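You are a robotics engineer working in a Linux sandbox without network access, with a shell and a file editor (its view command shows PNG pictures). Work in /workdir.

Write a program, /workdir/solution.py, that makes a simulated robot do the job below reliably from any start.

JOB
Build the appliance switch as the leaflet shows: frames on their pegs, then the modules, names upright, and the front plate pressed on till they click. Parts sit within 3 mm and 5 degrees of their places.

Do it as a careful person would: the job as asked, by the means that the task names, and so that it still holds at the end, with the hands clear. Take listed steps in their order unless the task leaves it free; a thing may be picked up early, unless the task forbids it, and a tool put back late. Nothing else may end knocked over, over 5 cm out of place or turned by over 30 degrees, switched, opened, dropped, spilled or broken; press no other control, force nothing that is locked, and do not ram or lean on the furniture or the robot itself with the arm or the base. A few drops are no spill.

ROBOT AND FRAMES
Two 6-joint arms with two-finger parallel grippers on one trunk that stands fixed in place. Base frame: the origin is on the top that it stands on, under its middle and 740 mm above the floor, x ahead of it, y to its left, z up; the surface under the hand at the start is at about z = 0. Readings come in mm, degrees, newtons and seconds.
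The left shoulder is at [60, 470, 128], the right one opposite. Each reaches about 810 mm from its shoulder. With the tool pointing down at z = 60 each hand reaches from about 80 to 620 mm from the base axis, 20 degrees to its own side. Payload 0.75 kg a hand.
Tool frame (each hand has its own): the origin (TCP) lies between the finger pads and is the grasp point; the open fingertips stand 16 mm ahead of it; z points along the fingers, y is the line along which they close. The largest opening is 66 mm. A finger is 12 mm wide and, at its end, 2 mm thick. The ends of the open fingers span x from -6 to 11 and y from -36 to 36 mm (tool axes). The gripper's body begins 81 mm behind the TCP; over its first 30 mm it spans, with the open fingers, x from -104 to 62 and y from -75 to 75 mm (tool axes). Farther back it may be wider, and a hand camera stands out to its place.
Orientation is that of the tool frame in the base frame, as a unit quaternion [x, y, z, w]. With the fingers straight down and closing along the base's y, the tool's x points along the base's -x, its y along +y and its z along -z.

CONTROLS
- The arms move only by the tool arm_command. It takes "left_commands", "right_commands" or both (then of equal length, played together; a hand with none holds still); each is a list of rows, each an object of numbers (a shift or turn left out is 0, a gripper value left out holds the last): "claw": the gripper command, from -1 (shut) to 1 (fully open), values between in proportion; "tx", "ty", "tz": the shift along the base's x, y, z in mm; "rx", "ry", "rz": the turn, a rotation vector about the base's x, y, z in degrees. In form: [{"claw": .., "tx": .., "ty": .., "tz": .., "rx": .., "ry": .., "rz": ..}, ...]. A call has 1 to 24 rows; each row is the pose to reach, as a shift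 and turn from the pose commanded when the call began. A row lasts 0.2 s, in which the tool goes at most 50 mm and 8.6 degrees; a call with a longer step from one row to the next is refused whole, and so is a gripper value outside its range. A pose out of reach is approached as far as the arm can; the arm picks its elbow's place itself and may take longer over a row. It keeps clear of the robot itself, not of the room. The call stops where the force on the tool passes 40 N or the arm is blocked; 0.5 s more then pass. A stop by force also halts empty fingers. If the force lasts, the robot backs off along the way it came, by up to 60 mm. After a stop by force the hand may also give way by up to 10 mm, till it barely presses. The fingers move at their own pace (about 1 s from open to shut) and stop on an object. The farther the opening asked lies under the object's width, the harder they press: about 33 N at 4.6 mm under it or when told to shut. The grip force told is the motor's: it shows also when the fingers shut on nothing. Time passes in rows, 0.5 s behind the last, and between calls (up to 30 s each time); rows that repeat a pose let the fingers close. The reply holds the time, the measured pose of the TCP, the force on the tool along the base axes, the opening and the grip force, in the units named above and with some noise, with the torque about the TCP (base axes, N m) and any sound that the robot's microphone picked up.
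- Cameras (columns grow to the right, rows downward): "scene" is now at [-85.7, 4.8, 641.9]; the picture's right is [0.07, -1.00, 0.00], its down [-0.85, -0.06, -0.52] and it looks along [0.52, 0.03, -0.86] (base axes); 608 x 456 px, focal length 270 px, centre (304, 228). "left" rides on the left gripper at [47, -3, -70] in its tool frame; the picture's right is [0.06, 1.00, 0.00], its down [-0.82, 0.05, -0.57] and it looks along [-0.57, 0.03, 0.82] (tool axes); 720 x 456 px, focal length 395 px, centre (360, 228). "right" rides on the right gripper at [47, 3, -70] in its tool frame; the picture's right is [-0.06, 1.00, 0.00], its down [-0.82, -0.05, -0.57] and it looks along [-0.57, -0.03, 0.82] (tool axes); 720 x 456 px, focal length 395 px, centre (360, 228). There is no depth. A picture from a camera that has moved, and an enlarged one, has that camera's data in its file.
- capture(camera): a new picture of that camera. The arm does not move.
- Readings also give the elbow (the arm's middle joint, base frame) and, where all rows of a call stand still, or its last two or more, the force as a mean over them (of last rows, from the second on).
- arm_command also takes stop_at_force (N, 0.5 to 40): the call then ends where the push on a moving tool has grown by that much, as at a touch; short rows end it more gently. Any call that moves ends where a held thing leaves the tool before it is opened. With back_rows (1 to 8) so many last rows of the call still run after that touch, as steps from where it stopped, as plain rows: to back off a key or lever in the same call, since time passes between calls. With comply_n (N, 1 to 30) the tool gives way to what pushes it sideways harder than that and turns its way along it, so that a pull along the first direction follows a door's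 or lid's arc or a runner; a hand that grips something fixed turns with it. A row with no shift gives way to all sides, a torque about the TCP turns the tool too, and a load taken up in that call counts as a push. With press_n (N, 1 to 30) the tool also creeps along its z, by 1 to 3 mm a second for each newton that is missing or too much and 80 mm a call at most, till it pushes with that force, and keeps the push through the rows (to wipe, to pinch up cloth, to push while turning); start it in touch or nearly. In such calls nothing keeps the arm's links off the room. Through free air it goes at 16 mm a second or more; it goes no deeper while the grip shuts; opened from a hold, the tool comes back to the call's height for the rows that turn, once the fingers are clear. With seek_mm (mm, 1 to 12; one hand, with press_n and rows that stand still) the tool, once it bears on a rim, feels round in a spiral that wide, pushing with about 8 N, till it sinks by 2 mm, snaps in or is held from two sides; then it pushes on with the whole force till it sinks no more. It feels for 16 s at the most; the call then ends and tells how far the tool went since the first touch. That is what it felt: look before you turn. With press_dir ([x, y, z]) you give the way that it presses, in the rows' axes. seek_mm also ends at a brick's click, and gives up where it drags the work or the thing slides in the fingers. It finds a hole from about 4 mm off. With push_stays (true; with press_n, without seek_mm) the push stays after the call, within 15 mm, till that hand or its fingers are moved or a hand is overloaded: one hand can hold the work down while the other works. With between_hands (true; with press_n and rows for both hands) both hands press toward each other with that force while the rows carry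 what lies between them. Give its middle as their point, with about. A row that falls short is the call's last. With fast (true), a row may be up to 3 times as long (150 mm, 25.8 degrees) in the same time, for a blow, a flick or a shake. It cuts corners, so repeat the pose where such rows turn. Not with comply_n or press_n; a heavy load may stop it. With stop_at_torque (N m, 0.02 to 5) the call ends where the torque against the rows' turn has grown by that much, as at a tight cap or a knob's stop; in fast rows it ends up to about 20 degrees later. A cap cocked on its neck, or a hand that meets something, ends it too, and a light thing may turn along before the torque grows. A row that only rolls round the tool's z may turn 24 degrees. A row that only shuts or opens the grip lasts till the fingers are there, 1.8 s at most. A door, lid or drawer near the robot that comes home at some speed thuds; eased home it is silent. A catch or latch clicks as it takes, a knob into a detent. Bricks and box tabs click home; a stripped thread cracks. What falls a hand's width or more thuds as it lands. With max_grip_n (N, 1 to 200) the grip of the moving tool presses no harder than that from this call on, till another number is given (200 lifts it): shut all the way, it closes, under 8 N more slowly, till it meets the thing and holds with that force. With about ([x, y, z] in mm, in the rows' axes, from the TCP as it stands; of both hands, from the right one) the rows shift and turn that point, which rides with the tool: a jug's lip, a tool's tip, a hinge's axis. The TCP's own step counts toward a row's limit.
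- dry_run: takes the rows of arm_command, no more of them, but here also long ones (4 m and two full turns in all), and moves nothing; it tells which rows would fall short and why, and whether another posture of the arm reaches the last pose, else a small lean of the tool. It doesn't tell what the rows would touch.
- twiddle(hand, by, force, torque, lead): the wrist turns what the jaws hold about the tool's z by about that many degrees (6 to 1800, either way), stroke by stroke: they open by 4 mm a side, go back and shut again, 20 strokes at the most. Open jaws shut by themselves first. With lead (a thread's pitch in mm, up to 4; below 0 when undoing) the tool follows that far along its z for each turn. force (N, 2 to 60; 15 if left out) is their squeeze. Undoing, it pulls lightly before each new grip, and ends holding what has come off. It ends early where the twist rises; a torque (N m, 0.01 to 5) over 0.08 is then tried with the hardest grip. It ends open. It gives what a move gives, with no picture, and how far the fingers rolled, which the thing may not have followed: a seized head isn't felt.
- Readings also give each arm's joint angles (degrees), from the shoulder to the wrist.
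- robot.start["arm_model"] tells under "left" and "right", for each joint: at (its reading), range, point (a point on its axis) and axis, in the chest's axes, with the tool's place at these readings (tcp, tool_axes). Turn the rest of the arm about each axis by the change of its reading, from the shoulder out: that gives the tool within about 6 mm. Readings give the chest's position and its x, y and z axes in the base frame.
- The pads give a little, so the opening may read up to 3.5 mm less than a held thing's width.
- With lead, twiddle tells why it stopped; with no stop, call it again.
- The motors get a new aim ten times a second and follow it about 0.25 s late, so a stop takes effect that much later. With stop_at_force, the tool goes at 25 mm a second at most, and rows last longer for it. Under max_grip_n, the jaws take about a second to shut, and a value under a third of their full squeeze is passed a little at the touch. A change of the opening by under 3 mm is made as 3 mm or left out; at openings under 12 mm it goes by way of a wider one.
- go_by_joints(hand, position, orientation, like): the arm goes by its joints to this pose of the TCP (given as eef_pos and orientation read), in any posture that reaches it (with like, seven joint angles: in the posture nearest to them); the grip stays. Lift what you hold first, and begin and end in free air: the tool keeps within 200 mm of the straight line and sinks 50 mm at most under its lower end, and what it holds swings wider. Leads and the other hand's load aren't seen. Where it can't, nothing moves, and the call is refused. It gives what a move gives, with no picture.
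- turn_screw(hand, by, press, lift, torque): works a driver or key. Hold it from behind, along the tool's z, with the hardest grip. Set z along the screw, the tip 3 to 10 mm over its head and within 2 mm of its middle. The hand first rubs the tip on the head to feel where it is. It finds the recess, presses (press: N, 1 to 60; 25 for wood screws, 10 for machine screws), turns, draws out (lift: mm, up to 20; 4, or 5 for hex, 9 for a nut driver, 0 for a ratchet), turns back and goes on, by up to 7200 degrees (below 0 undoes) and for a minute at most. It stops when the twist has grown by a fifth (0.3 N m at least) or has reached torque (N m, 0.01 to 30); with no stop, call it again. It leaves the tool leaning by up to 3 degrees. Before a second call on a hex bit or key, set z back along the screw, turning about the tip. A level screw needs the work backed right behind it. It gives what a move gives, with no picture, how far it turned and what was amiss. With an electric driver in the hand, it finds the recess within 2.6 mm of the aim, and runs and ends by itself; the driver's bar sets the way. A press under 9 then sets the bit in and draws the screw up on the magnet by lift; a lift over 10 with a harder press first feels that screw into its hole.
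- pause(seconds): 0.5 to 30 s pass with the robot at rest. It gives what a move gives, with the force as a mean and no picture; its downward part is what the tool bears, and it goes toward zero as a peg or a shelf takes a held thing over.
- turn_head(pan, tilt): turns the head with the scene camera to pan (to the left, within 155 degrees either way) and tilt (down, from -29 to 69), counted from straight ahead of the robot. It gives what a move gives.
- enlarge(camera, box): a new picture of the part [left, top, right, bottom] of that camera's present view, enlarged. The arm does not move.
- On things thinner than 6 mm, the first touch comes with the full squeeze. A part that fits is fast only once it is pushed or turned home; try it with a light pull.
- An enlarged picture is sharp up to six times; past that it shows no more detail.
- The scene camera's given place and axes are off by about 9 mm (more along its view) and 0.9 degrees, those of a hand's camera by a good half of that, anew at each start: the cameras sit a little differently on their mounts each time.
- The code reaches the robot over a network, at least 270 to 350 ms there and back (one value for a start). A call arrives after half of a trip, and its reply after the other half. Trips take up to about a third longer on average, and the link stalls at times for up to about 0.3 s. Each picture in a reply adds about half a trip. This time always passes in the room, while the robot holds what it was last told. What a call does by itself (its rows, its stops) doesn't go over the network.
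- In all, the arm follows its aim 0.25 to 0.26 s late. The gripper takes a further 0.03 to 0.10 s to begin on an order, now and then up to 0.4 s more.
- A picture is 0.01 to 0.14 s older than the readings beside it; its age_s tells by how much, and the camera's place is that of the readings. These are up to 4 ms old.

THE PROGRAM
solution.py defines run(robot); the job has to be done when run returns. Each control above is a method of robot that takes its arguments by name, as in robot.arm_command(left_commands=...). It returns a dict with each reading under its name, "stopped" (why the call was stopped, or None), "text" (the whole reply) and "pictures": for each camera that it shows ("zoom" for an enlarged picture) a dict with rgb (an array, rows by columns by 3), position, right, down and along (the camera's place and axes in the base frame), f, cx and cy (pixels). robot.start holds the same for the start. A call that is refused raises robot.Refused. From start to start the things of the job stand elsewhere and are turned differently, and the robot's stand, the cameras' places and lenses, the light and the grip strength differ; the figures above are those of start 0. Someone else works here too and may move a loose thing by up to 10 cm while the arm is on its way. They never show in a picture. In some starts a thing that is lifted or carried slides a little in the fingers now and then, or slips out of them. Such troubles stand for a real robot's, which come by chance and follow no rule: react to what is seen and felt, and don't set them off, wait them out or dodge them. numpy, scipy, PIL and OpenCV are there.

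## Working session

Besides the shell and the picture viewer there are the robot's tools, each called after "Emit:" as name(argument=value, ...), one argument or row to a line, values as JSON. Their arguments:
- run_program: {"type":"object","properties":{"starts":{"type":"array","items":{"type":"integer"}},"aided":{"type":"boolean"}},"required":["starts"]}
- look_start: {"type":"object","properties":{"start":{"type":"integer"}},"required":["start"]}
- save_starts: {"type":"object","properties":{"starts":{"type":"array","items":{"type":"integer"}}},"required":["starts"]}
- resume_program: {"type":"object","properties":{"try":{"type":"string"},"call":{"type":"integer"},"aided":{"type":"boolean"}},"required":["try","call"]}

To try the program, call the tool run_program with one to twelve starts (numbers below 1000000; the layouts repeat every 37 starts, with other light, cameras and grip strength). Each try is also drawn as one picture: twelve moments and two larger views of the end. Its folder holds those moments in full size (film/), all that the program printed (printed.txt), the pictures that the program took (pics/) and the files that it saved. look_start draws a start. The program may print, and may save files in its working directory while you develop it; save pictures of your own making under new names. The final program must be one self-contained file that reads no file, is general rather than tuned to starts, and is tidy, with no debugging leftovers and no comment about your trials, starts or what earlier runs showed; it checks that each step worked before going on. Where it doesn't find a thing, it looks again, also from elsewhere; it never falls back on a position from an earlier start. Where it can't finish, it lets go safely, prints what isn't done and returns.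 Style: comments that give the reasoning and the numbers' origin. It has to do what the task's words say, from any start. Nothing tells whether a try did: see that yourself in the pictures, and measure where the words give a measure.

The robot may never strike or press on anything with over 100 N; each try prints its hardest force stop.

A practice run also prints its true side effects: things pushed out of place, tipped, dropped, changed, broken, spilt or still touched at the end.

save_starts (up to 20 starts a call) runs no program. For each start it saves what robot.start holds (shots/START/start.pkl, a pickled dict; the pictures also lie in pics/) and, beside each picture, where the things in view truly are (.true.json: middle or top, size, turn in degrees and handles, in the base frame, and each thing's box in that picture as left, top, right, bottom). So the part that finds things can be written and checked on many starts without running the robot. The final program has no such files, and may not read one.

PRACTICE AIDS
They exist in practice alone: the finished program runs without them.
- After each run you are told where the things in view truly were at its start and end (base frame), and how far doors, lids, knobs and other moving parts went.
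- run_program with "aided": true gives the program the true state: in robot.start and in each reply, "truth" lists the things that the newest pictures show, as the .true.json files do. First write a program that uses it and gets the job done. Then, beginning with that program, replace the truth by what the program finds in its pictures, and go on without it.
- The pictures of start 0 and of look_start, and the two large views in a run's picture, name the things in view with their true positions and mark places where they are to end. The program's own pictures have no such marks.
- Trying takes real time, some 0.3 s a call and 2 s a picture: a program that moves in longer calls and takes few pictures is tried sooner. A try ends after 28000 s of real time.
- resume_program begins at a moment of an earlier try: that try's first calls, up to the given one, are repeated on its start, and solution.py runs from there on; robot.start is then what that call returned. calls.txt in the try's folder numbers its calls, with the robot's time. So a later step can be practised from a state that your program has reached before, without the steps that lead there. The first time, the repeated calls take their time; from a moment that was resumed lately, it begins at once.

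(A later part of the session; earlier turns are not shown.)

```bash
cd /workdir; ls; ls src w | head -100; wc -l src/*.py; cat w/mk.sh; ls runs 2>/dev/null | tail -5
```

```text
pics
runs
shots
solution.py
src
start0
w
src:
a_geom.py
b_shapes.py
c_vision.py
c_wfind.py
d_arm.py
e_motion.py
f_scene.py
g_plan.py
h_job.py

w:
E.pkl
a.png
b.png
boxes.pkl
dev.py
e.py
explib.py
faces.pkl
fake.py
fing.py
fk0.py
kin.py
ld.py
leaf.py
m0.png
m1.png
m2.png
m3.png
mk.sh
o1.txt
o2.txt
obs7.pkl
presses.py
shape1.py
shape2.py
shape2b.py
shape3.py
show.py
sid.py
src_v15
st11.py
state.pkl
sub.py
t1.py
t10.py
t11.py
t12.py
t13.py
t14.py
t15.py
t16.py
t17.py
t18.py
t19.py
t2.py
t20.py
t21.py
t22.py
t23.py
t24.py
t25.py
t3.py
t30.py
t31.py
t32.py
t33.py
t34.py
t35.py
t36.py
t4.py
t5.py
t6.py
t7.py
t8.py
t9.py
v.py
vis0.py
x1.py
x2.py
x3.py
x4.py
x5.py
x6.py
x_dropframe.py
xlib.py
   73 src/a_geom.py
  164 src/b_shapes.py
  266 src/c_vision.py
  161 src/c_wfind.py
  101 src/d_arm.py
  213 src/e_motion.py
  263 src/f_scene.py
  144 src/g_plan.py
  354 src/h_job.py
 1739 total
#!/bin/bash
# usage: mk.sh experiment.py  -> solution.py = src + dev helpers + experiment
cd /workdir; cat src/[a-y]_*.py w/dev.py "$@" > solution.py
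019_start58
020_start40
020_start42
020_start44
020_start46
```

```bash
cd /workdir; cat src/h_job.py
```

```text
# ---------------------------------------------------------------------------------------------
# The job. Each pass of the main loop does one thing for the first slot that isn't done, and any
# trouble leads back to that loop with empty hands.
# ---------------------------------------------------------------------------------------------

# Aims (mm) for further tries at a place, in case the pictures are a little off.
DITHER = [(0, 0), (0, 0), (1.1, 0), (-1.1, 0), (0, 1.1), (0, -1.1)]
FIRM = 28.0         # N that click most modules home; one that needs more is gripped anew first
HARDEST = 37.0      # N by the reading; the robot stops and backs off at 40


def height(arm, T):
    """How far the fingertips are above where tool pose T has them."""
    return (apply(arm.T, TIP) - apply(T, TIP))[2]


def lower(arm, T, floor):
    """Goes down toward T in 4 mm steps, which press with under 10 N, to a height or a standstill."""
    stalls = 0
    while height(arm, T) > floor and stalls < 2:
        before = height(arm, T)
        arm.follow(arm.line(arm.T, shifted(T, Z * (before - 4)), 2), touching=True)
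        stalls = stalls + 1 if height(arm, T) > before - 1 else 0
        status(arm, "down", T)  #DEV
    return height(arm, T)


def press(arm, T, hardest, floor=-np.inf):
    """Pushes down till a click or a height, harder each time that nothing gives.

    The arm is soft sideways, so under load it drifts and would wedge a module in its window; a
    side force of up to a quarter of the push steers against that.
    """
    clicks, force, aside = arm.clicks, 8.0, np.zeros(3)
    while arm.clicks == clicks and force <= hardest and height(arm, T) > floor:
        before = height(arm, T)
        arm.push(aside - force * Z, arm.reading_for(shifted(T, Z * before)))
        status(arm, "%d N" % force, T)  #DEV
        if arm.force > HARDEST:
            break
        aside -= (apply(arm.T, TIP) - apply(T, TIP)) * (0.8, 0.8, 0)
        aside *= min(1, force / 4 / (norm(aside) + 1e-6))
        if height(arm, T) > before - 2:
            force += 4 if arm.force < HARDEST - 5 else 2


class Job(Planner):
    def __init__(self, robot):
        super().__init__(robot)
        self.hold = None        # the hold in use
        self.part = None        # the part in the fingers, if any
        self.held = None        # that part's pose in the tool's axes
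        self.surveys = 0

    @property
    def clicks(self):
        return self.left.clicks + self.right.clicks

    @property
    def load(self):
        return moved(SHAPES[self.part.kind], self.held)

    def look_at_held(self):
        """Sees how the part sits in the fingers now; it may slide along them and tip between them."""
        arm, shape = self.hold.arm, SHAPES[self.part.kind]
        picture, T, things = arm.look(), arm.T, self.things()
        prior = belief((4, 1.5, 4, 2, 8, 3), T[:3, :3])
        match = refine(picture, shape, T @ self.held, prior, things)
        if match.score < 0.65:
            guesses = [T @ pose(TIP + Z * slide, rot(Y * tip)) @ pose(-TIP) @ self.held
                       for slide in (0, 4) for tip in (-12, 0, 12)]
            match = max(match, search(picture, shape, guesses, 6, prior, things),
                        key=lambda match: match.score)
        note("held", shape, match)  #DEV
        say("   held", round(match.score, 2), gap(inv(T) @ match.T, self.held))  #DEV
        if match.score > 0.42:
            self.held = inv(T) @ match.T
        elif not self.gripping():   # in the hand's shade a white part may well not show
            raise Trouble("the %s is not in the fingers" % self.part.kind)
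        picture.blockers += moved(shape, T @ self.held)
        return picture

    def entry(self):
        """How far above its seat the held part first meets something: a frame its pegs, a module
        the frame, and the fingertips that reach through the plate the modules' heads."""
        if self.part.family == "plate":
            tips = apply(inv(self.held), [TIP - 5 * X, TIP + 5 * X])
            return FRAME_TOP + HEAD - tips[:, 2].min()
        return PEG if self.part.family == "frame" else BODY

    def sight_assembly(self, picture, slot, last=None):
        """The box's pose as this picture has it, and as it would be judging by the slot's row alone:
        a frame has 0.9 mm of play on its pegs, as much as a module may miss its window by."""
        shape, cover = self.assembly(slot), moved(slot.solids, self.box if last is None else last)
        if last is None:
            match = search(picture, shape, [self.box], 9, belief((4, 4, 3, 0.7, 0.7, 0.7)), cover)
        else:
            match = refine(picture, shape, last, belief((1.5, 1.5, 1, 0.4, 0.4, 0.4)), cover)
        note("box", shape, match)  #DEV
        say("   box", round(match.score, 2), match.points, gap(match.T, self.box))  #DEV
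        if match.score < 0.3:
            if last is None:
                raise Trouble("the box is not seen from over the %s's place" % slot.name)
            match.T = last
        if slot.frame is None:
            return match.T, match.T
        row = [solid for other in self.slots if slot.frame in (other, other.frame)
               and other is not slot for solid in other.solids]
        fine = refine(picture, row, match.T, belief((0.7, 0.7, 0.3, 0.2, 0.2, 0.5)),
                      moved(BOX, match.T) + cover, reaches=(4, 3, 2.5, 2))
        note("row", row, fine)  #DEV
        say("   row", round(fine.score, 2), fine.points, gap(fine.T, match.T))  #DEV
        return match.T, fine.T

    def close_on(self, T):
        """Brings the open fingers along their own line to tool pose T, and shuts them."""
        arm, grip = self.hold.arm, self.hold.grip
        arm.move(T @ pose((0, 0, -16)), 1.5, 15, tries=3)
        arm.move(T, 1.0, 5, tries=3, touching=True)
        status(arm, "at grasp", T)  #DEV
        if arm.off(T) > 3.5:
            raise Trouble("the fingers do not get round the part")
        arm.open_to(0)
        status(arm, "shut", T)  #DEV
        if not self.gripping():
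            raise Trouble("the fingers shut to %.0f mm, not %.0f" % (arm.opening, grip.width))

    def gripping(self):
        return -4.5 < self.hold.arm.opening - self.hold.grip.width < 2

    def let_go(self):
        """Takes the load off, opens a little and draws the fingers back along their own line."""
        arm = self.hold.arm
        self.part = None
        arm.push(0 * Z, arm.q)
        T = arm.T
        if arm.opening > 5:
            arm.open_to(max(arm.opening, self.hold.grip.loose))
        arm.move(T @ pose((0, 0, -14)), 4, 5, tries=1, touching=True)
        arm.move(T @ BACK, 8, tries=1)

    def take(self, hold, part):
        """Picks a part up, unless a close look shows that it isn't as planned for."""
        arm, shape = self.use(hold.arm), SHAPES[part.kind]
        part.failed.append(hold)
        self.travel(arm, part.T @ hold.tool @ BACK, opening=hold.grip.wide)
        picture, things = arm.look(), self.things(part)
        match = search(picture, shape, [part.T], 16, belief((8, 8, 4, 2, 2, 5)), things)
        if match.score < SURE + 0.1:
            kind, other = recognise(picture, part.family, footprint(part.T), things)
            say("   anew", kind, round(other.score, 2), round(match.score, 2))  #DEV
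            if other.score > max(match.score + 0.08, SURE):
                part.kind, part.T = kind, other.T
                return False
        note("part", shape, match)  #DEV
        change = gap(match.T, part.T)
        say("   part", round(match.score, 2), match.points, change)  #DEV
        if match.score < 0.48:
            self.loose = []
            raise Trouble("the %s is no longer where it was" % part.kind)
        planned = part.kind, self.pick_cost(hold, part, things)
        # Most of the change is the arm's own error hereabouts, which the neighbours share.
        for other in self.loose:
            if norm((other.T - match.T)[:3, 3]) < 110 and norm(change[:3]) < 15:
                other.T = shifted(other.T, change[:3])
        part.T = match.T
        if part.family == "module" and part.upright:
            kind, T = identify(picture, part.T)
            if kind == "module":
                if part.kind == "module":
                    raise Trouble("a module's face is not made out")
            elif kind != part.kind or angle(T[:3, 0], part.T[:3, 0]) > 90:
                part.kind, part.T, part.failed = kind, T, []
                say("   it is", kind)  #DEV
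                return False
        if norm(change[3:]) > 12 or self.pick_cost(hold, part, self.things(part)) > planned[1] + 5:
            part.failed.pop()
            return False
        self.hold, T = hold, part.T @ hold.tool
        self.close_on(T)
        self.loose.remove(part)
        self.part, self.held = part, inv(hold.tool)
        arm.move(shifted(T, Z * 10), 4, 5, tries=1, touching=True)
        arm.move(shifted(T, Z * 28), 6, 12, tries=1)
        self.look_at_held()
        return True

    def set_down(self, place):
        arm, part = self.hold.arm, self.part
        self.travel(arm, shifted(place @ inv(self.held), Z * 25), self.load)
        self.look_at_held()
        T = place @ inv(self.held)
        arm.move(shifted(T, Z * 9), 2, 8, tries=2)
        if lower(arm, T, -12) > 9:
            arm.move(shifted(T, Z * 30), 6, 8, tries=1, touching=True)
            self.bare[np.linalg.norm(GRID - place[:2, 3], axis=-1) < 60] = 0
            raise Trouble("something lies where the %s was to be set down" % part.kind)
        part.T, part.failed, part.moves = arm.T @ self.held, [], part.moves + 1
        self.loose.append(part)
        self.let_go()

    def insert(self, slot, goal):
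        """Lines the held part up over its slot by pictures, and lowers it; where it meets a rim
        it is lifted and lined up again."""
        arm, part, entry = self.hold.arm, self.part, self.entry()
        local, slot.clicks = inv(self.box) @ goal, self.clicks
        sabotage(self, slot, goal)  #DEV
        self.travel(arm, shifted(goal @ inv(self.held), Z * (entry + 28)), self.load, 2)
        box, row = self.sight_assembly(self.look_at_held(), slot)
        for aside in DITHER:
            arm.move(shifted(row @ local @ inv(self.held), Z * (entry + 4)), 1.2, 8, tries=3)
            box, row = self.sight_assembly(self.look_at_held(), slot, box)
            T, entry = row @ pose((*aside, 0)) @ local @ inv(self.held), self.entry()
            arm.move(shifted(T, Z * (entry + 2)), 0.6, 3, tries=6)
            status(arm, "aligned", T)  #DEV
            if part.family == "plate":
                break
            floor = entry - 5 if part.family == "module" else 1.5
            if lower(arm, T, floor) > floor:
                press(arm, T, 12, floor)
            if height(arm, T) < floor + 1:
                break
            arm.follow([shifted(T, Z * (entry + 4))], touching=True)
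        else:
            raise Trouble("the %s does not go in" % slot.name)
        slot.filled, self.part = True, None
        if part.family == "module" and self.clicks == slot.clicks:
            press(arm, T, FIRM, -4)
        self.let_go()
        self.inspect(arm, slot, box)

    def inspect(self, arm, slot, box=None):
        """Measures how a slot's part sits. One that is off its place counts as loose again."""
        picture, shape = arm.look(), SHAPES[slot.kind]
        slot.home = slot.kind != "frame" and self.clicks > slot.clicks
        box, row = self.sight_assembly(picture, slot, box)
        lifts = (0,) if slot.home else {"frame": (0, 8), "plate": (0, 4, 9)}.get(slot.kind, (0, 7, 14))
        match = search(picture, shape, [shifted(row @ slot.nominal, Z * lift) for lift in lifts], 6,
                       belief((3, 3, 4, 3, 3, 3)), moved(self.assembly(slot), box))
        note("placed", shape, match)  #DEV
        off = gap(inv(row) @ match.T, slot.nominal)
        say("   placed", round(match.score, 2), match.points, off, slot.home)  #DEV
        in_line = match.score > 0.4 and norm(off[:2]) < 2.5 and norm(off[3:]) < 4
        if slot.kind == "frame":
            slot.home = in_line and off[2] < 2 and norm(off[3:]) < 2.5
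        if slot.home:
            slot.local = slot.nominal
        elif slot.kind != "frame" and (in_line or slot.frame is not None):
            slot.local = inv(row) @ match.T if match.score > 0.4 else shifted(slot.nominal, Z * 8)
        else:
            slot.filled, slot.local = False, slot.nominal
            self.loose.append(Part(slot.kind, match.T))
            raise Trouble("the %s does not sit right" % slot.name)
        return row

    def push_home(self, slot):
        """Presses a part that is in its slot: the plate with shut fingers on its middle bar, a
        module by the ends of its head, so that its rocker isn't touched."""
        grip = SHUT if slot.kind == "plate" else FITTING["module"][0]
        holds = self.fitting_holds(slot, [grip])
        if not holds:
            raise Trouble("no arm reaches the %s" % slot.name)
        _, hold, goal = min(holds, key=lambda option: option[0] + 4 * sum(
            option[1].resembles(other) for other in slot.tried))
        slot.tried.append(hold)
        arm, tool = self.use(hold.arm), inv(self.box @ slot.nominal) @ goal @ hold.tool
        self.travel(arm, self.box @ slot.local @ tool @ BACK, opening=grip.wide, within=2)
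        row = self.inspect(arm, slot)
        if slot.home:
            return
        self.hold, T = hold, row @ slot.nominal @ tool
        if slot.kind == "plate":
            arm.open_to(0)
            arm.move(shifted(T, Z * (slot.local[2, 3] + 6)), 1.2, 8)
            lower(arm, T, -3)
        else:
            self.close_on(row @ slot.local @ tool)
        if self.clicks == slot.clicks:
            press(arm, T, FIRM + 8 * len(slot.tried), -4)
        self.let_go()
        arm.open_to(grip.wide)
        self.inspect(arm, slot)

    def advance(self, slot):
        """Does the next thing for a slot."""
        if slot.filled:
            return self.push_home(slot)
        parts = [part for part in self.loose if part.kind == slot.kind]
        if slot.frame is not None and not parts:
            parts = [part for part in self.loose if part.kind == "module"]
        if not parts:
            self.surveys += 1
            return self.survey(self.surveys - 1)
        part = min(parts, key=lambda part: (len(part.failed), not part.upright,
                                            norm((part.T - self.box)[:2, 3])))
        direct = self.plan_fitting(part, slot)
        shift = None if direct and direct[0] < 5 else self.plan_shifting(part, slot)
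        say(slot.name, ":", part.kind, part.T[:3, 3], "direct", direct and (round(direct[0], 1), direct[1].arm.name, direct[1].flip, direct[1].lean), "shift", shift and (round(shift[0], 1), shift[1].arm.name, shift[1].grip.width, shift[1].flip, shift[1].lean, shift[2][:2, 3], round(heading(shift[2][:3, 0]))), "call", len(TRACE), "shot", len(SHOTS))  #DEV
        if direct and (not shift or direct[0] < shift[0] + 3 + 3 * part.moves):
            if self.take(direct[1], part):
                self.insert(slot, direct[2])
        elif not shift:
            self.loose = []
            raise Trouble("no hold was found for the %s" % part.kind)
        elif self.take(shift[1], part):
            self.set_down(shift[2])

    def recover(self, slot):
        """Empties the hand: what it still holds is set down, and what it has lost is looked for."""
        if self.part is not None:
            self.hold.arm.open_to(0)
            if self.gripping():
                plan = self.plan_shifting(self.part, slot, self.hold)
                return self.set_down(plan[2] if plan else self.part.T)
            self.loose = []
        if self.hold is not None:
            self.let_go()

    def build(self):
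        self.find_box()
        if self.left.robot.start["t"] > 900:  #DEV
            for slot in self.slots[:10]: slot.filled = slot.home = True  #DEV
        for slot in self.slots:
            if slot.home: continue  #DEV
            if slot.name == STOP: return  #DEV
            for _ in range(12):
                try:
                    if self.hold is not None:
                        self.recover(slot)
                        self.hold = None
                    self.advance(slot)
                    self.hold = None
                except Trouble as trouble:
                    print("%s: %s" % (slot.name, trouble))
                if slot.home:
                    break
            else:
                return


def run(robot):
    resumed(robot)  #DEV
    job = Job(robot)
    try:
        job.build()
        for arm in job.arms:
            job.park(arm)
    except Trouble as trouble:
        print(trouble)
    finally: dump(box=job.box, leaflet=job.leaflet)  #DEV
    missing = [slot.name for slot in job.slots if not slot.home]
    print("Not done: " + ", ".join(missing) if missing else "The switch is built.")
```

```bash
cd /workdir; cat src/a_geom.py src/b_shapes.py
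```

```text
import copy
import re
from collections import namedtuple
from math import acos, atan2, cos, hypot, sin

import cv2
import numpy as np
from scipy.optimize import least_squares
from scipy.spatial.transform import Rotation

# ---------------------------------------------------------------------------------------------
# Poses. A pose is a 4 x 4 matrix; lengths are in mm and angles in degrees.
# ---------------------------------------------------------------------------------------------

X, Y, Z = np.eye(3)


def unit(v):
    return v / (np.linalg.norm(v, axis=-1, keepdims=True) + 1e-12)


def rot(vector):
    return cv2.Rodrigues(np.radians(np.asarray(vector, float)))[0]


def rotvec(R):
    return Rotation.from_matrix(R).as_rotvec(degrees=True)


def pose(p=(0, 0, 0), R=None):
    T = np.eye(4)
    T[:3, 3] = p
    if R is not None:
        T[:3, :3] = R
    return T


def inv(T):
    return pose(-T[:3, :3].T @ T[:3, 3], T[:3, :3].T)


def apply(T, points):
    return np.asarray(points, float) @ T[:3, :3].T + T[:3, 3]


def nudge(T, step):
    """T shifted by step[:3] and turned about its origin by step[3:], both in the outer axes."""
    return pose(T[:3, 3] + step[:3], rot(step[3:]) @ T[:3, :3])


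def gap(A, B):
    """The step that nudges B onto A."""
    return np.r_[A[:3, 3] - B[:3, 3], rotvec(A[:3, :3] @ B[:3, :3].T)]


def shifted(T, shift):
    return pose(T[:3, 3] + shift, T[:3, :3])


def heading(v):
    return np.degrees(np.arctan2(v[1], v[0]))


def wrap(angle, period=360.0):
    return (angle + period / 2) % period - period / 2


def angle(a, b):
    return np.degrees(np.arccos(np.clip(unit(a) @ unit(b), -1, 1)))


def norm(v):
    return float(np.linalg.norm(v))


# ---------------------------------------------------------------------------------------------
# Shapes. Each thing is a list of convex solids, with sizes measured from close pictures. A thing's
# x runs along a row of windows (to the robot's right once built), y away from the robot, z up.
# ---------------------------------------------------------------------------------------------

def opponent(rgb):
    """Brightness and two colour differences; colour counts double, as shading leaves it alone."""
    mix = np.array([[.58, .58, .58], [1.41, -1.41, 0], [.82, .82, -1.63]], np.float32)
    return np.asarray(rgb, np.float32) @ mix.T


# RGB of faces that look up and of those that look sideways, once a picture is scaled so that the
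# bench has the colour BENCH; then the share by which shade or reflections change the brightness.
BENCH = np.array([106.0, 128.0, 109.0])
PAINT = {
    "bench": ((89, 108, 92), (89, 108, 92), 0),         # in the shade beside a thing
    "white": ((195, 195, 195), (150, 152, 152), 0.1),
    "hollow": ((135, 135, 135), (125, 125, 127), 0.25),
    "black": ((52, 52, 58), (36, 38, 40), 0),
    "red": ((165, 52, 50), (135, 35, 35), 0),
    "green": ((66, 135, 72), (48, 112, 52), 0),
    "blue": ((51, 87, 156), (36, 66, 135), 0),
    "brown": ((144, 110, 76), (115, 85, 58), 0),
    "orange": ((195, 114, 45), (165, 95, 32), 0),
    "steel": ((150, 153, 159), (72, 82, 81), 0.45),
    "brass": ((160, 136, 72), (66, 64, 30), 0.5),
    "peg": ((140, 112, 45), (125, 100, 42), 0.3),
    "wood": ((142, 110, 64), (105, 82, 48), 0),
    "card": ((185, 188, 172), (185, 188, 172), 0.1),
    "finger": ((38, 38, 38), (38, 38, 38), 0),
}
PAINTS = list(PAINT)
TONES = opponent([paint[:2] for paint in PAINT.values()])
SHEEN = np.array([paint[2] for paint in PAINT.values()])


class Solid:
    """A convex solid through a stack of rings that each have the same number of corners."""

    def __init__(self, rings, paint, smooth=False):
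        rings = np.array(rings, float)
        k, n = rings.shape[:2]
        self.corners = v = rings.reshape(-1, 3)
        self.paint, self.smooth = PAINTS.index(paint), smooth
        self.centre = v.mean(0)
        self.radius = np.linalg.norm(v - self.centre, axis=1).max()
        faces = [list(range(n)), list(range((k - 1) * n, k * n))]
        faces += [[r * n + i, r * n + (i + 1) % n, (r + 1) * n + (i + 1) % n, (r + 1) * n + i]
                  for r in range(k - 1) for i in range(n)]
        normals = np.array([unit(np.cross(v[f[2]] - v[f[0]], v[f[-1]] - v[f[1]])) for f in faces])
        middles = np.array([v[f].mean(0) for f in faces])
        self.normals = normals * np.sign(((middles - self.centre) * normals).sum(1))[:, None]
        self.offsets = (self.normals * middles).sum(1)
        beside = {}
        for j, face in enumerate(faces):
            for ends in zip(face, face[1:] + face[:1]):
                beside.setdefault(tuple(sorted(ends)), []).append(j)
        self.edges, self.edge_faces = np.array(list(beside)), np.array(list(beside.values()))


def block(x, y, hx, hy, z0, z1, paint, top=0.0, foot=0.0):
    """A cuboid round (x, y) with half sizes hx, hy, chamfered at its top and foot."""
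    levels = [(z0, foot), (z0 + foot, 0)] if foot else [(z0, 0)]
    levels += [(z1 - top, 0), (z1, top)] if top else [(z1, 0)]
    signs = ((-1, -1), (1, -1), (1, 1), (-1, 1))
    return Solid([[(x + a * (hx - c), y + b * (hy - c), z) for a, b in signs] for z, c in levels],
                 paint)


def stud(x, y, r, z0, z1, paint, top=0.0):
    levels = [(z0, 0), (z1 - top, 0), (z1, top)] if top else [(z0, 0), (z1, 0)]
    turn = np.arange(12) * np.pi / 6
    return Solid([[(x + (r - c) * np.cos(a), y + (r - c) * np.sin(a), z) for a in turn]
                  for z, c in levels], paint, smooth=True)


BOTH = (-1, 1)
ROW, PITCH = 30.0, 25.0     # the rows lie at y = +-ROW, a row's windows PITCH apart
BOX_TOP = 46.0              # the box's rim above the bench; the box's origin is in this plane
PEG, FRAME_TOP, PLATE_TOP = 7.8, 8.0, 15.0
BODY, FLANGE, HEAD = 22.0, 3.0, 13.0    # a module below and above its flange's underside

BOX = ([block(0, 0, 100, 95, -BOX_TOP, -34.4, "wood"), block(0, 0, 52.1, 68.1, -34.4, -31, "hollow")]
       + [block(a * 62.5, 0, 10.4, 68.1, -34.4, 0, "white") for a in BOTH]
       + [block(0, a * 70.5, 72.9, 2.4, -34.4, 0, "white") for a in BOTH]
       + [stud(a * 58, b * ROW, 2.85, 0, PEG, "peg", 1.4) for a in BOTH for b in BOTH])

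FRAME = ([block(0, a * 22.25, 66, 3.75, 0, FRAME_TOP, "steel") for a in BOTH]
         + [block(a * 57.05, 0, 8.95, 18.5, 0, FRAME_TOP, "steel") for a in BOTH]
         + [block(i * PITCH, 0, 1.9, 18.5, 0, FRAME_TOP, "steel") for i in (-1, 0, 1)]
         + [stud(a * 58, 0, 3.65, FRAME_TOP, FRAME_TOP + .02, "black") for a in BOTH])

PLATE = ([block(0, a * 60.3, 73, 12.7, 12, PLATE_TOP, "brass") for a in BOTH]
         + [block(a * 61.67, 0, 11.33, 47.6, 12, PLATE_TOP, "brass") for a in BOTH]
         + [block(0, 0, 50.34, 12.4, 12, PLATE_TOP, "brass")]
         + [block(a * 72, 0, 1, 73, 0, 12, "brass") for a in BOTH]
         + [block(0, a * 72, 71, 1, 0, 12, "brass") for a in BOTH])

BLANK = [block(0, 0, 10.1, 18, -BODY, 0, "black", foot=2),
         block(0, 0, 12.1, 22.5, 0, FLANGE, "white"),
         block(0, 0, 12.1, 17, FLANGE, HEAD, "white", top=1.5)]

# The leaflet's far row from left to right; a name is upright when the orange lamp is at +y.
SWITCHES = ("red", "black", "blue", "green")
SHAPES = {name: BLANK + [block(0, -4, 7.9, 9.4, HEAD, 17, name, top=.6),
                         block(0, 11, 5, 2, HEAD, 13.8, "orange")] for name in SWITCHES}
SHAPES.update(fuse=BLANK + [block(0, 0, 6, 12.5, HEAD, 14.3, "brown"),
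                            stud(0, 0, 2.25, 14.3, 14.8, "white")],
              module=BLANK, box=BOX, frame=FRAME, plate=PLATE)

# The leaflet is a 420 x 300 mm card that leans back by 62 degrees from its foot; with the prop
# behind it, it is 195 mm deep.
LEAFLET = [Solid([[(x, -4, 0), (x, 200, 0), (x, 150, 268), (x, 137, 268)]
                  for x in (-215, 215)], "white")]


def fingers(opening):
    """The fingers in the tool's axes; fitted to their outline in the hand cameras."""
    def ring(side, z):
        back = (16 - z) / 36
        near, far = opening / 2 + 3.44 * back, opening / 2 + 2.07 + 14.87 * back
        front, rear = 8.87 + 7.44 * back, -0.93 - 12.84 * back
        return [(rear, side * near, z), (front, side * near, z),
                (front, side * far, z), (rear, side * far, z)]
    return [Solid([ring(side, -48), ring(side, 16)], "finger") for side in BOTH]


def moved(shape, T):
    """A copy of a shape as it lies at pose T."""
    out = []
    for solid in shape:
        twin = copy.copy(solid)
        twin.corners, twin.centre = apply(T, solid.corners), apply(T, solid.centre)
        twin.normals = solid.normals @ T[:3, :3].T
        twin.offsets = solid.offsets + twin.normals @ T[:3, 3]
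        out.append(twin)
    return out


def cast(solids, eye, rays):
    """For each ray: how far along it the first solid lies, that solid's paint and its normal."""
    depth, paint = np.full(len(rays), 1e5), np.zeros(len(rays), int)
    normal = np.tile(Z, (len(rays), 1))
    ways = unit(rays)
    for solid in solids:
        to = solid.centre - eye
        near = np.flatnonzero(to @ to - (ways @ to) ** 2 < solid.radius ** 2)
        if not len(near):
            continue
        slope = rays[near] @ solid.normals.T + 1e-9
        t = (solid.offsets - solid.normals @ eye) / slope
        entries = np.where(slope < 0, t, -np.inf)
        enter, leave = entries.max(1), np.where(slope > 0, t, np.inf).min(1)
        hit = (enter < leave) & (enter > 0) & (enter < depth[near])
        i = near[hit]
        depth[i], paint[i], normal[i] = enter[hit], solid.paint, solid.normals[entries[hit].argmax(1)]
    return depth, paint, normal


def tone(paint, normal):
    up = np.clip((normal[:, 2:] - 0.2) / 0.5, 0, 1)
    return up * TONES[paint, 0] + (1 - up) * TONES[paint, 1]
```

```bash
cd /workdir; cat src/c_vision.py src/c_wfind.py
```

```text
# ---------------------------------------------------------------------------------------------
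# Seeing. A shape's edges are projected into a picture and its pose is changed until they lie on
# edges of the right colours. That gives the pose relative to the camera to a few tenths of a mm.
# ---------------------------------------------------------------------------------------------

def bench_colour(rgb):
    """The bench's colour in a picture: the commonest hue that a colour cast could make of it."""
    pixels = cv2.blur(rgb, (5, 5))[::4, ::4].reshape(-1, 3).astype(float)
    pixels = pixels[(pixels.min(1) > 45) & (pixels.max(1) < 235)]
    cast_by = np.log(pixels[:, ::2] / pixels[:, 1:2] * BENCH[1] / BENCH[::2])
    bins = np.linspace(-0.3, 0.3, 31)
    counts = np.histogram2d(*cast_by.T, bins=(bins, bins))[0]
    u, v = np.meshgrid(bins[1:] - 0.01, bins[1:] - 0.01, indexing="ij")
    # A cast shifts red against blue a good deal, but both together against green only a little.
    odds = cv2.GaussianBlur(counts, (0, 0), 1) * np.exp(-((u + v) / 0.17) ** 2 - ((u - v) / 0.4) ** 2)
    near = np.linalg.norm(cast_by - (u.flat[odds.argmax()], v.flat[odds.argmax()]), axis=1) < 0.05
    return np.median(pixels[near], axis=0) if near.any() else BENCH


def exposed(rgb, bench):
    """The bench's colour in this picture: the cast stays with the camera, the exposure doesn't."""
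    pixels = cv2.blur(rgb, (5, 5))[::4, ::4].reshape(-1, 3) / bench
    gains = pixels.mean(1)
    gains = gains[(np.ptp(pixels, axis=1) < 0.08 * gains) & (gains > 0.6) & (gains < 1.6)]
    return bench * (np.percentile(gains, 60) if len(gains) > 300 else 1)


class Picture:
    """A picture with its colour cast taken out, and the camera's pose T in the base frame."""

    def __init__(self, data, T, bench, blockers=()):
        self.T, self.f, self.blockers = T, data["f"], list(blockers)
        self.centre = np.array([data["cx"], data["cy"]]) - 0.5
        self.rgb = data["rgb"] * (BENCH / exposed(data["rgb"], bench)).astype(np.float32)
        self.size = np.array(self.rgb.shape[1::-1])
        self.sharp = cv2.GaussianBlur(opponent(self.rgb), (0, 0), 0.7)

    @property
    def eye(self):
        return self.T[:3, 3]

    def project(self, points):
        local = apply(inv(self.T), points)
        return local[..., :2] / np.maximum(local[..., 2:], 1) * self.f + self.centre

    def rays(self, pixels):
        pixels = np.atleast_2d(pixels)
        return np.c_[(pixels - self.centre) / self.f, np.ones(len(pixels))] @ self.T[:3, :3].T

    def on_plane(self, pixels, z):
        rays = self.rays(pixels)
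        return self.eye + rays * (z - self.eye[2]) / np.minimum(rays[:, 2:], -1e-3)

    def inside(self, pixels, margin=3):
        return ((pixels >= margin) & (pixels < self.size - margin)).all(-1)

    def shows(self, points):
        """Which points lie in the picture and are not behind a finger or a held thing."""
        points = np.atleast_2d(points)
        hidden = cast(self.blockers, self.eye, points - self.eye)[0] < 1
        return self.inside(self.project(points)) & ~hidden

    def scale(self, point):
        """Pixels to a millimetre at a point."""
        return self.f / max((point - self.eye) @ self.T[:3, 2], 20)


def sample(image, pixels):
    pixels = pixels.astype(np.float32)
    return cv2.remap(image, pixels[..., 0], pixels[..., 1], cv2.INTER_LINEAR,
                     borderMode=cv2.BORDER_REPLICATE)


class Outline:
    """Points on the visible edges of a shape at pose T, with the colour step expected at each."""

    def __init__(self, picture, shape, T, around, spacing):
        solids, eye = moved(shape, T), picture.eye
        ends = []
        for solid in solids:
            facing = (solid.normals @ eye > solid.offsets)[solid.edge_faces].sum(1)
            ends.append(solid.corners[solid.edges[facing == 1 if solid.smooth else facing > 0]])
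        ends = np.concatenate(ends)
        flat = picture.project(ends)
        counts = np.clip(np.linalg.norm(flat[:, 1] - flat[:, 0], axis=1) / spacing, 1, 150)
        counts = counts.astype(int)
        share = np.concatenate([(np.arange(n) + 0.5) / n for n in counts])[:, None]
        start, along = np.repeat(ends[:, 0], counts, 0), np.repeat(ends[:, 1] - ends[:, 0], counts, 0)
        points = start + along * share
        pixels = picture.project(points)
        tangent = unit(picture.project(points + 0.1 * unit(along)) - pixels)
        across = np.c_[-tangent[:, 1], tangent[:, 0]]

        # One ray on the edge tells whether it is hidden, one on each side what colours meet there.
        rays = picture.rays(np.vstack([pixels, pixels + 1.2 * across, pixels - 1.2 * across]))
        depth, paint, normal = cast(solids + list(around) + picture.blockers, eye, rays)
        colours = tone(paint, normal).reshape(3, -1, 3)
        step = colours[1] - colours[2]
        # Two solids that join in one face show no edge; any other step may vary by this much.
        seam = (paint.reshape(3, -1)[1] == paint.reshape(3, -1)[2]) & (np.abs(step).sum(1) < 20)
        play = (colours * SHEEN[paint].reshape(3, -1, 1))[1:].sum(0) * (1, 0.4, 0.4)
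        contrast = np.hypot(np.linalg.norm(step, axis=1), 0.5 * np.linalg.norm(play, axis=1))
        keep = depth[:len(points)] > (points - eye) @ picture.T[:3, 2] - 0.3
        keep &= picture.inside(pixels) & (contrast > 40) & ~seam
        if shape[0].paint != PAINTS.index("finger"):
            for side in BOTH:
                beside = picture.rays(pixels + side * 4 * across)
                keep &= cast(picture.blockers, eye, beside)[1] != PAINTS.index("finger")
        self.local = apply(inv(T), points[keep])
        self.pixels, self.across, self.step = pixels[keep], across[keep], step[keep]
        self.play, self.contrast = play[keep], contrast[keep]
        self.weight = np.minimum(self.contrast / 120, 1)

    def __len__(self):
        return len(self.local)

    def likeness(self, steps, full, some=slice(None)):
        """For colour steps (points by tries by 3): their size in the expected sense, and 0 to 1
        for how like the expected they are, with 1 from a share `full` of its size."""
        step, play = self.step[some, None], self.play[some, None]
        share = ((steps / min(3 * full, 1) - step) * play).sum(2) / ((play ** 2).sum(2) + 1)
        rise = np.maximum((steps * unit(step + play * np.clip(share, -1, 1)[..., None])).sum(2), 0)
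        cosine = rise / (np.linalg.norm(steps, axis=2) + 1e-6)
        return rise, cosine ** 3 * np.minimum(rise / (full * self.contrast[some, None]), 1)

    def best_shifts(self, picture, image, T, radius, width):
        """The level shifts of up to `radius` mm that fit best, each with its score."""
        span = np.arange(0, radius + 1e-3, 0.75 * width / picture.scale(T[:3, 3]))
        span = np.r_[-span[:0:-1], span]
        shifts = np.stack(np.meshgrid(span, span, [0]), -1).reshape(-1, 3)
        some = slice(0, None, 1 + len(self) // 250)
        at = picture.project(apply(T, self.local[some])[:, None] + shifts)
        half = self.across[some, None] * width
        like = self.likeness(sample(image, at + half) - sample(image, at - half), 0.7, some)[1]
        scores = self.weight[some] @ like / self.weight[some].sum()
        scores *= 1 - 0.08 * (shifts ** 2).sum(1) / (radius + 1) ** 2
        peaks = scores == cv2.dilate(scores.reshape(len(span), -1), np.ones((5, 5))).ravel()
        return [(scores[i], shifts[i]) for i in np.argsort(-scores * peaks)[:2] if peaks[i]]

    def nearest_edges(self, picture, reach):
        """For each point: how far off the picture's edge lies (pixels), and how like it is."""
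        offsets = np.arange(-reach - 2.5, reach + 2.6, 0.5)
        line = self.pixels[:, None] + self.across[:, None] * offsets[:, None]
        aside = self.across[:, None, ::-1] * (1, -1)
        profile = sum(sample(picture.sharp, line + k * aside) for k in (-1, 0, 1)) / 3
        # The cameras blur colour twice as much as brightness, so its step is taken twice as wide.
        steps = np.dstack([(profile[:, 6:-2] - profile[:, 2:-6])[..., :1],
                           (profile[:, 8:] - profile[:, :-8])[..., 1:]])
        offsets = offsets[4:-4]
        rise, like = self.likeness(steps, 0.16)
        like = like[:, 1:-1] * (rise[:, 1:-1] >= rise[:, 2:]) * (rise[:, 1:-1] >= rise[:, :-2])
        merit = like * np.sqrt(np.abs(rise[:, 1:-1])) * np.exp(-(offsets[1:-1] / reach) ** 2 * .6)
        i, j = np.arange(len(like)), merit.argmax(1)
        a, b, c = rise[i, j], rise[i, j + 1], rise[i, j + 2]
        peak = np.clip((a - c) / np.minimum(a - 2 * b + c, -1e-6), -1, 1)
        return offsets[j + 1] + peak / 4, like[i, j]


class Match:
    """A fitted pose T, the share of the outline that was found, and the pose's covariance."""

    def __init__(self, T, score=0.0, points=0, spread=None):
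        self.T, self.score, self.points, self.spread = T, score, points, spread


def belief(sigma, axes=np.eye(3)):
    """The weight of a guess that is good to sigma (mm, degrees) along and about these axes."""
    both = np.kron(np.eye(2), axes)
    return both @ np.diag(1 / np.square(np.asarray(sigma, float))) @ both.T


def refine(picture, shape, guess, prior, around=(), start=None, reaches=(10, 7, 5, 3.5, 2.5, 2)):
    """Robust least squares on the edges, held near the guess by the weight `prior`."""
    T = guess if start is None else start
    for reach in reaches:
        outline = Outline(picture, shape, T, around, 5)
        if len(outline) < 12:
            return Match(T)
        offsets, like = outline.nearest_edges(picture, reach)
        points = apply(T, outline.local)
        slopes = np.array([((picture.project(apply(nudge(T, 0.01 * e), outline.local))
                             - outline.pixels) * outline.across).sum(1) for e in np.eye(6)]).T * 100
        # Neighbouring points err alike, so some 60 of them are all that counts.
        trust = outline.weight * like * min(1, 60 / len(points)) / (reach / 5) ** 2
        step = np.zeros(6)
        for softness in (reach, reach / 2, reach / 3, reach / 4, reach / 4):
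            weights = trust / (1 + ((offsets - slopes @ step) / softness) ** 2) ** 2
            information = slopes.T @ (slopes * weights[:, None]) + prior
            step = np.linalg.solve(information,
                                   slopes.T @ (weights * offsets) + prior @ gap(guess, T))
        T = nudge(T, step)
    found = like * np.exp(-((offsets - slopes @ step) / 1.5) ** 2)
    score = outline.weight @ found / outline.weight.sum()
    return Match(T, score, len(outline), np.linalg.inv(information))


def search(picture, shape, guesses, radius, prior, around=(), tries=3):
    """The best match near any of the guesses, each of which may be `radius` mm off."""
    scale = picture.scale(guesses[0][:3, 3])
    width = np.clip(radius * scale / 9, 2, 6)
    image = cv2.GaussianBlur(picture.sharp, (0, 0), width / 2)
    rough = []
    for guess in guesses:
        outline = Outline(picture, shape, guess, around, max(5, 3 * scale))
        if len(outline) >= 12:
            rough += [(score, guess, shifted(guess, shift))
                      for score, shift in outline.best_shifts(picture, image, guess, radius, width)]
    rough.sort(key=lambda entry: -entry[0])
    matches = [refine(picture, shape, guess, prior, around, start)
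               for _, guess, start in rough[:tries]]
    return max(matches, key=lambda match: match.score, default=Match(guesses[0]))


def find_mount(side, data, opening):
    """The camera's true pose in the tool's axes, from three outline edges of each open finger.

    The pose that the robot tells is off by some 5 mm, more than any fit here allows.
    """
    points, ways = [], []
    for s in BOTH:
        front, rear, outer, flank, back = np.array(
            [(8.87, 0, 16), (-0.93, 0, 16), (8.87, 2.07, 16), (16.31, 16.94, -20),
             (-13.77, 3.44, -20)]) * (1, s, 1) + Y * s * opening / 2
        for a, b, sense, share in ((front, rear, s, np.linspace(0.2, 0.85, 8)),
                                   (outer, flank, -s, np.linspace(0.06, 1, 24)),
                                   (rear, back, s, np.linspace(0.06, 1, 24))):
            points.append(a + (b - a) * share[:, None])
            ways.append(np.tile(sense * unit(b - a), (len(share), 1)))
    points, ways = np.vstack(points), np.vstack(ways)
    picture = Picture(data, nominal_mount(side), BENCH)
    light = data["rgb"].sum(2).astype(np.float32)
    tips = np.arange(len(points)) % 56 < 8

    def outline(error):
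        picture.T = nudge(nominal_mount(side), error)
        pixels = picture.project(points)
        tangent = unit(picture.project(points + 0.1 * ways) - pixels)
        return pixels, np.c_[-tangent[:, 1], tangent[:, 0]]

    # First each finger by itself, as the shift that puts dark inside its edges and light outside.
    pixels, across = outline(np.zeros(6))
    shifts = np.mgrid[-51:52:3, -51:52:3].reshape(2, -1).T
    dark, bright = (sample(light, (pixels + 6 * s * across)[:, None] + shifts) + 30 for s in BOTH)
    steps = np.clip(np.log(bright / dark), -0.8, 0.8) * (1 + 2 * tips)[:, None]
    seen = pixels + np.repeat(shifts[steps.reshape(2, 56, -1).sum(1).argmax(1)], 56, 0)
    sigma = np.array([4, 4, 5, 0.35, 0.35, 0.35])
    error = least_squares(lambda e: np.r_[(outline(e)[0] - seen)[tips].ravel() / 3, e / sigma],
                          np.zeros(6)).x
    for reach in (20, 14, 8, 5, 3, 3):
        pixels, across = outline(error)
        offsets = np.arange(-reach, reach + 0.1, 0.5)
        profile = sample(light, pixels[:, None] + across[:, None] * offsets[:, None])
        rise = profile[:, 2:] - profile[:, :-2]
        ratio = rise / (profile[:, :-2] + 60)
        near = np.abs(np.arange(rise.shape[1]) - ratio.argmax(1)[:, None]) <= 2
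        weights = near * np.maximum(rise, 0) ** 2 + 1e-6
        seen = pixels + across * (weights @ offsets[1:-1] / weights.sum(1))[:, None]
        good = (ratio.max(1) > 0.08) & picture.inside(pixels)

        def misfit(e):
            off = ((outline(e)[0] - seen) * across).sum(1)[good] * 4 / reach
            return np.r_[np.sign(off) * np.sqrt(np.log1p(off ** 2)), e / sigma]
        error = least_squares(misfit, error, max_nfev=8).x
    return nudge(nominal_mount(side), error), np.mean(np.abs(misfit(error)[:-6]) < 1) * good.mean()


# ---------------------------------------------------------------------------------------------
# Finding. Pictures are laid over one another in a bird's-eye map of the bench. Where the colours
# in it suit a thing's plan view, that thing's edges are looked for.
# ---------------------------------------------------------------------------------------------

CELL = 4.0
GRID = np.stack(np.meshgrid(np.arange(-20, 700, CELL), np.arange(-640, 680, CELL), indexing="ij"), -1)

# Plan views as rings: paint, height, outer half sizes, inner half sizes, shift along y.
PLANS = {
    "box": [("white", BOX_TOP, (73, 73), (50, 50), 0), ("wood", 11, (100, 95), (78, 78), 0),
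            ("bench", 0, (125, 120), (105, 100), 0)],
    "leaflet": [("card", 0, (210, 10), (0, 0), 12), ("bench", 0, (210, 12), (0, 0), -14),
                ("bench", 0, (245, 10), (215, 10), 6), ("card", 0, (210, 10), (175, 10), 12)],
    "frame": [("steel", 12, (66, 26), (48, 18), 0), ("bench", 12, (84, 44), (72, 32), 0)],
    "plate": [("brass", 15, (73, 73), (51, 48), 0), ("bench", 15, (100, 100), (82, 82), 0)],
    "module": [("white", 28, (14, 14), (0, 0), 0), ("bench", 28, (44, 44), (28, 28), 0)],
}


def paint_likeness(colours, paint):
    """0 to 1 for how like a paint some colours are: by hue, and loosely by brightness."""
    index = PAINTS.index(paint)
    known = TONES[index, 0]
    bright = colours[..., 0] + 10
    hue = np.linalg.norm(colours[..., 1:] / bright[..., None] - known[1:] / (known[0] + 10), axis=-1)
    shade = np.maximum(np.abs(np.log(bright / (known[0] + 10)) - 0.12) - 0.35 - SHEEN[index], 0)
    return np.exp(-(hue / (0.1 + 0.25 * norm(known[1:]) / known[0] * (paint != "bench"))) ** 4
                  - (shade / 0.25) ** 2)


def mask(picture, solids):
    """Where fingers or these solids cover a picture, at a sixth of its size."""
    pixels = np.stack(np.meshgrid(*(np.arange(0, n + 6, 6.0) for n in picture.size)), -1)
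    depth = cast(picture.blockers + solids, picture.eye, picture.rays(pixels.reshape(-1, 2)))[0]
    return cv2.dilate(np.float32(depth < 1e4).reshape(pixels.shape[:2]), np.ones((3, 3)))


def birds_eye(pictures, masks, paint, height):
    """Two maps at a height: how much of a paint was seen, and how much was seen at all."""
    points = np.dstack([GRID, np.full(GRID.shape[:2], float(height))])
    like, seen = np.zeros((2,) + GRID.shape[:2])
    for picture, covered in zip(pictures, masks):
        pixels = picture.project(points)
        steep = unit(picture.eye - points)[..., 2]
        weight = picture.inside(pixels) * (1 - sample(covered, pixels / 6)) * steep ** 6 * (steep > 0.55)
        like += weight * paint_likeness(sample(picture.sharp, pixels), paint)
        seen += weight
    return like / (seen + 0.02), seen / (seen + 0.02)


def propose(pictures, kind, yaws, known, count=1):
    """The likeliest places (score, pose on the bench) for a kind; known solids are masked out."""
    masks = [mask(picture, known) for picture in pictures]
    scores = np.ones((len(yaws),) + GRID.shape[:2])
    for paint, height, outer, inner, shift in PLANS[kind]:
        like, seen = birds_eye(pictures, masks, paint, height)
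        half = int((norm(outer) + abs(shift)) / CELL) + 1
        offsets = np.stack(np.mgrid[-half:half + 1, -half:half + 1], -1) * CELL
        for score, yaw in zip(scores, yaws):
            local = np.abs(offsets @ rot(Z * yaw)[:2, :2] - (0, shift))
            ring = 1.0 * ((local < outer).all(-1) & ~(local < inner).all(-1))
            right, shown = (cv2.filter2D(layer, -1, ring / ring.sum(), borderType=cv2.BORDER_CONSTANT)
                            for layer in (like, seen))
            # What no picture shows counts as 0.3: it speaks neither for a place nor much against.
            score *= np.maximum(right + 0.3 * (1 - shown), 0) ** (1 / len(PLANS[kind]))
    best, places = scores.max(0), []
    for _ in range(count):
        i = np.unravel_index(best.argmax(), best.shape)
        places.append((best[i], pose((*GRID[i], 0), rot(Z * yaws[scores[:, i[0], i[1]].argmax()]))))
        best[np.linalg.norm(GRID - GRID[i], axis=-1) < 32] = 0
    return places


def resting(shape, R, place, floor=0.0):
    """The pose of a shape that is turned by R and lies with its middle over a place."""
    corners = np.vstack([solid.corners for solid in shape]) @ R.T
    middle = (corners.min(0) + corners.max(0)) / 2
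    return pose((*(place[:2] - middle[:2]), floor - corners[:, 2].min()), R)


def skyline(solids, points, side=1):
    """The height of the solids' top (side 1) or underside (side -1) at points of the plane z = 0."""
    eye = Z * side * 1e5
    return eye[2] * (1 - cast(solids, eye, points - eye)[0])


def settled(shape, place, support):
    """How a frame or plate lies that fell on solids at a place: so tilted that it is lowest."""
    plan = np.mgrid[-72:73:6, -72:73:6, 0:1].reshape(3, -1).T
    under = skyline(shape, plan, -1)
    plan, under, T = plan[under < 100], under[under < 100], place
    slopes = np.mgrid[-16:17, -16:17].reshape(2, -1).T * 0.05
    for _ in range(2):      # tilting shortens the plan view, so once more
        points = apply(T, plan) * (1, 1, 0)
        need = np.maximum(skyline(support, points), 0) - under
        lifts = (need - slopes @ (points - place[:3, 3])[:, :2].T).max(1)
        slope = slopes[lifts.argmin()]
        tilt = unit(np.array([slope[1], -slope[0], 0])) * np.degrees(np.arctan(norm(slope)))
        T = nudge(place, np.r_[0, 0, lifts.min(), tilt])
    return T


def footprint(T):
    """The pose on the bench under a pose, with its tilt taken out."""
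    tilt = unit(np.cross(T[:3, 2], Z)) * angle(T[:3, 2], Z)
    return nudge(T, np.r_[0, 0, -T[2, 3], tilt])


# How a module can rest, and after what turn that looks the same again: upright; on a long side,
# borne by the flange and the foot; on a short side likewise, or by the flange and the head.
RESTS = ((np.eye(3), 180), (rot(Y * 84.3), 360), (rot(X * 77.3), 360), (rot(X * 123), 360),
         (rot(X * 180), 180))


def identify(picture, T):
    """Which module has its blank shape at T, and which way round, by the two ends of its face.

    A switch has its rocker at one end and its lamp at the other; a fuse is brown at both.
    """
    def hue(colour):
        return colour / (colour[0] + 60) * (0, 1, 1) + np.log(colour[0] + 60) * 0.35 * X

    def misfit(end, paint):
        points = apply(T, np.mgrid[-3:4, 8:12, 15:16].reshape(3, -1).T * (1, end, 1))
        seen = np.median(sample(picture.sharp, picture.project(points)[None])[0], axis=0)
        # Blur mixes in some of the white round about, more so at the narrow lamp.
        known, white = TONES[PAINTS.index(paint), 0], TONES[PAINTS.index("white"), 0]
        return min(norm(hue(seen) - hue(known + share * (white - known)))
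                   for share in np.linspace(0, 0.6 if paint == "orange" else 0.15, 7))
    options = sorted([(misfit(-end, kind) + misfit(end, "orange"), kind, end)
                      for kind in SWITCHES for end in BOTH]
                     + [(misfit(-1, "brown") + misfit(1, "brown"), "fuse", 1)])
    best, kind, end = options[0]
    IDS.append((best, options[1][0], end))  #DEV
    shown = picture.shows(apply(T, [(x, y, 15) for x in (-5, 5) for y in (-12, 12)])).all()
    if shown and angle(T[:3, 2], picture.eye - T[:3, 3]) < 60 and best < 0.7 * options[1][0]:
        return kind, T @ pose(R=rot(Z * 90 * (1 - end)))
    return "module", T


def recognise(picture, family, place, around, rests=RESTS):
    """A part of this family near a proposed place, as its kind and its match."""
    shape, R = SHAPES[family], place[:3, :3]
    if family == "module":
        groups = [[resting(shape, rot(Z * yaw) @ rest, place[:3, 3]) for yaw in range(0, period, 20)]
                  for rest, period in rests]
        prior = belief((8, 8, 3, 2, 2, 15))
    else:
        turns = (-8, 0, 8) + ((82, 90, 98) if family == "plate" else ())
        groups = [[pose(place[:3, 3] + Z * 2, rot(Z * turn) @ R) for turn in turns]]
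        prior = belief((8, 8, 5, 4, 4, 8))
    match = max((search(picture, shape, guesses, 12, prior, around) for guesses in groups),
                key=lambda match: match.score)
    kind = family
    if family == "module" and match.score > 0.3:
        kind, T = identify(picture, match.T)
        match = refine(picture, SHAPES[kind], T, prior, around, reaches=(3.5, 2.5, 2))
    return kind, match
```

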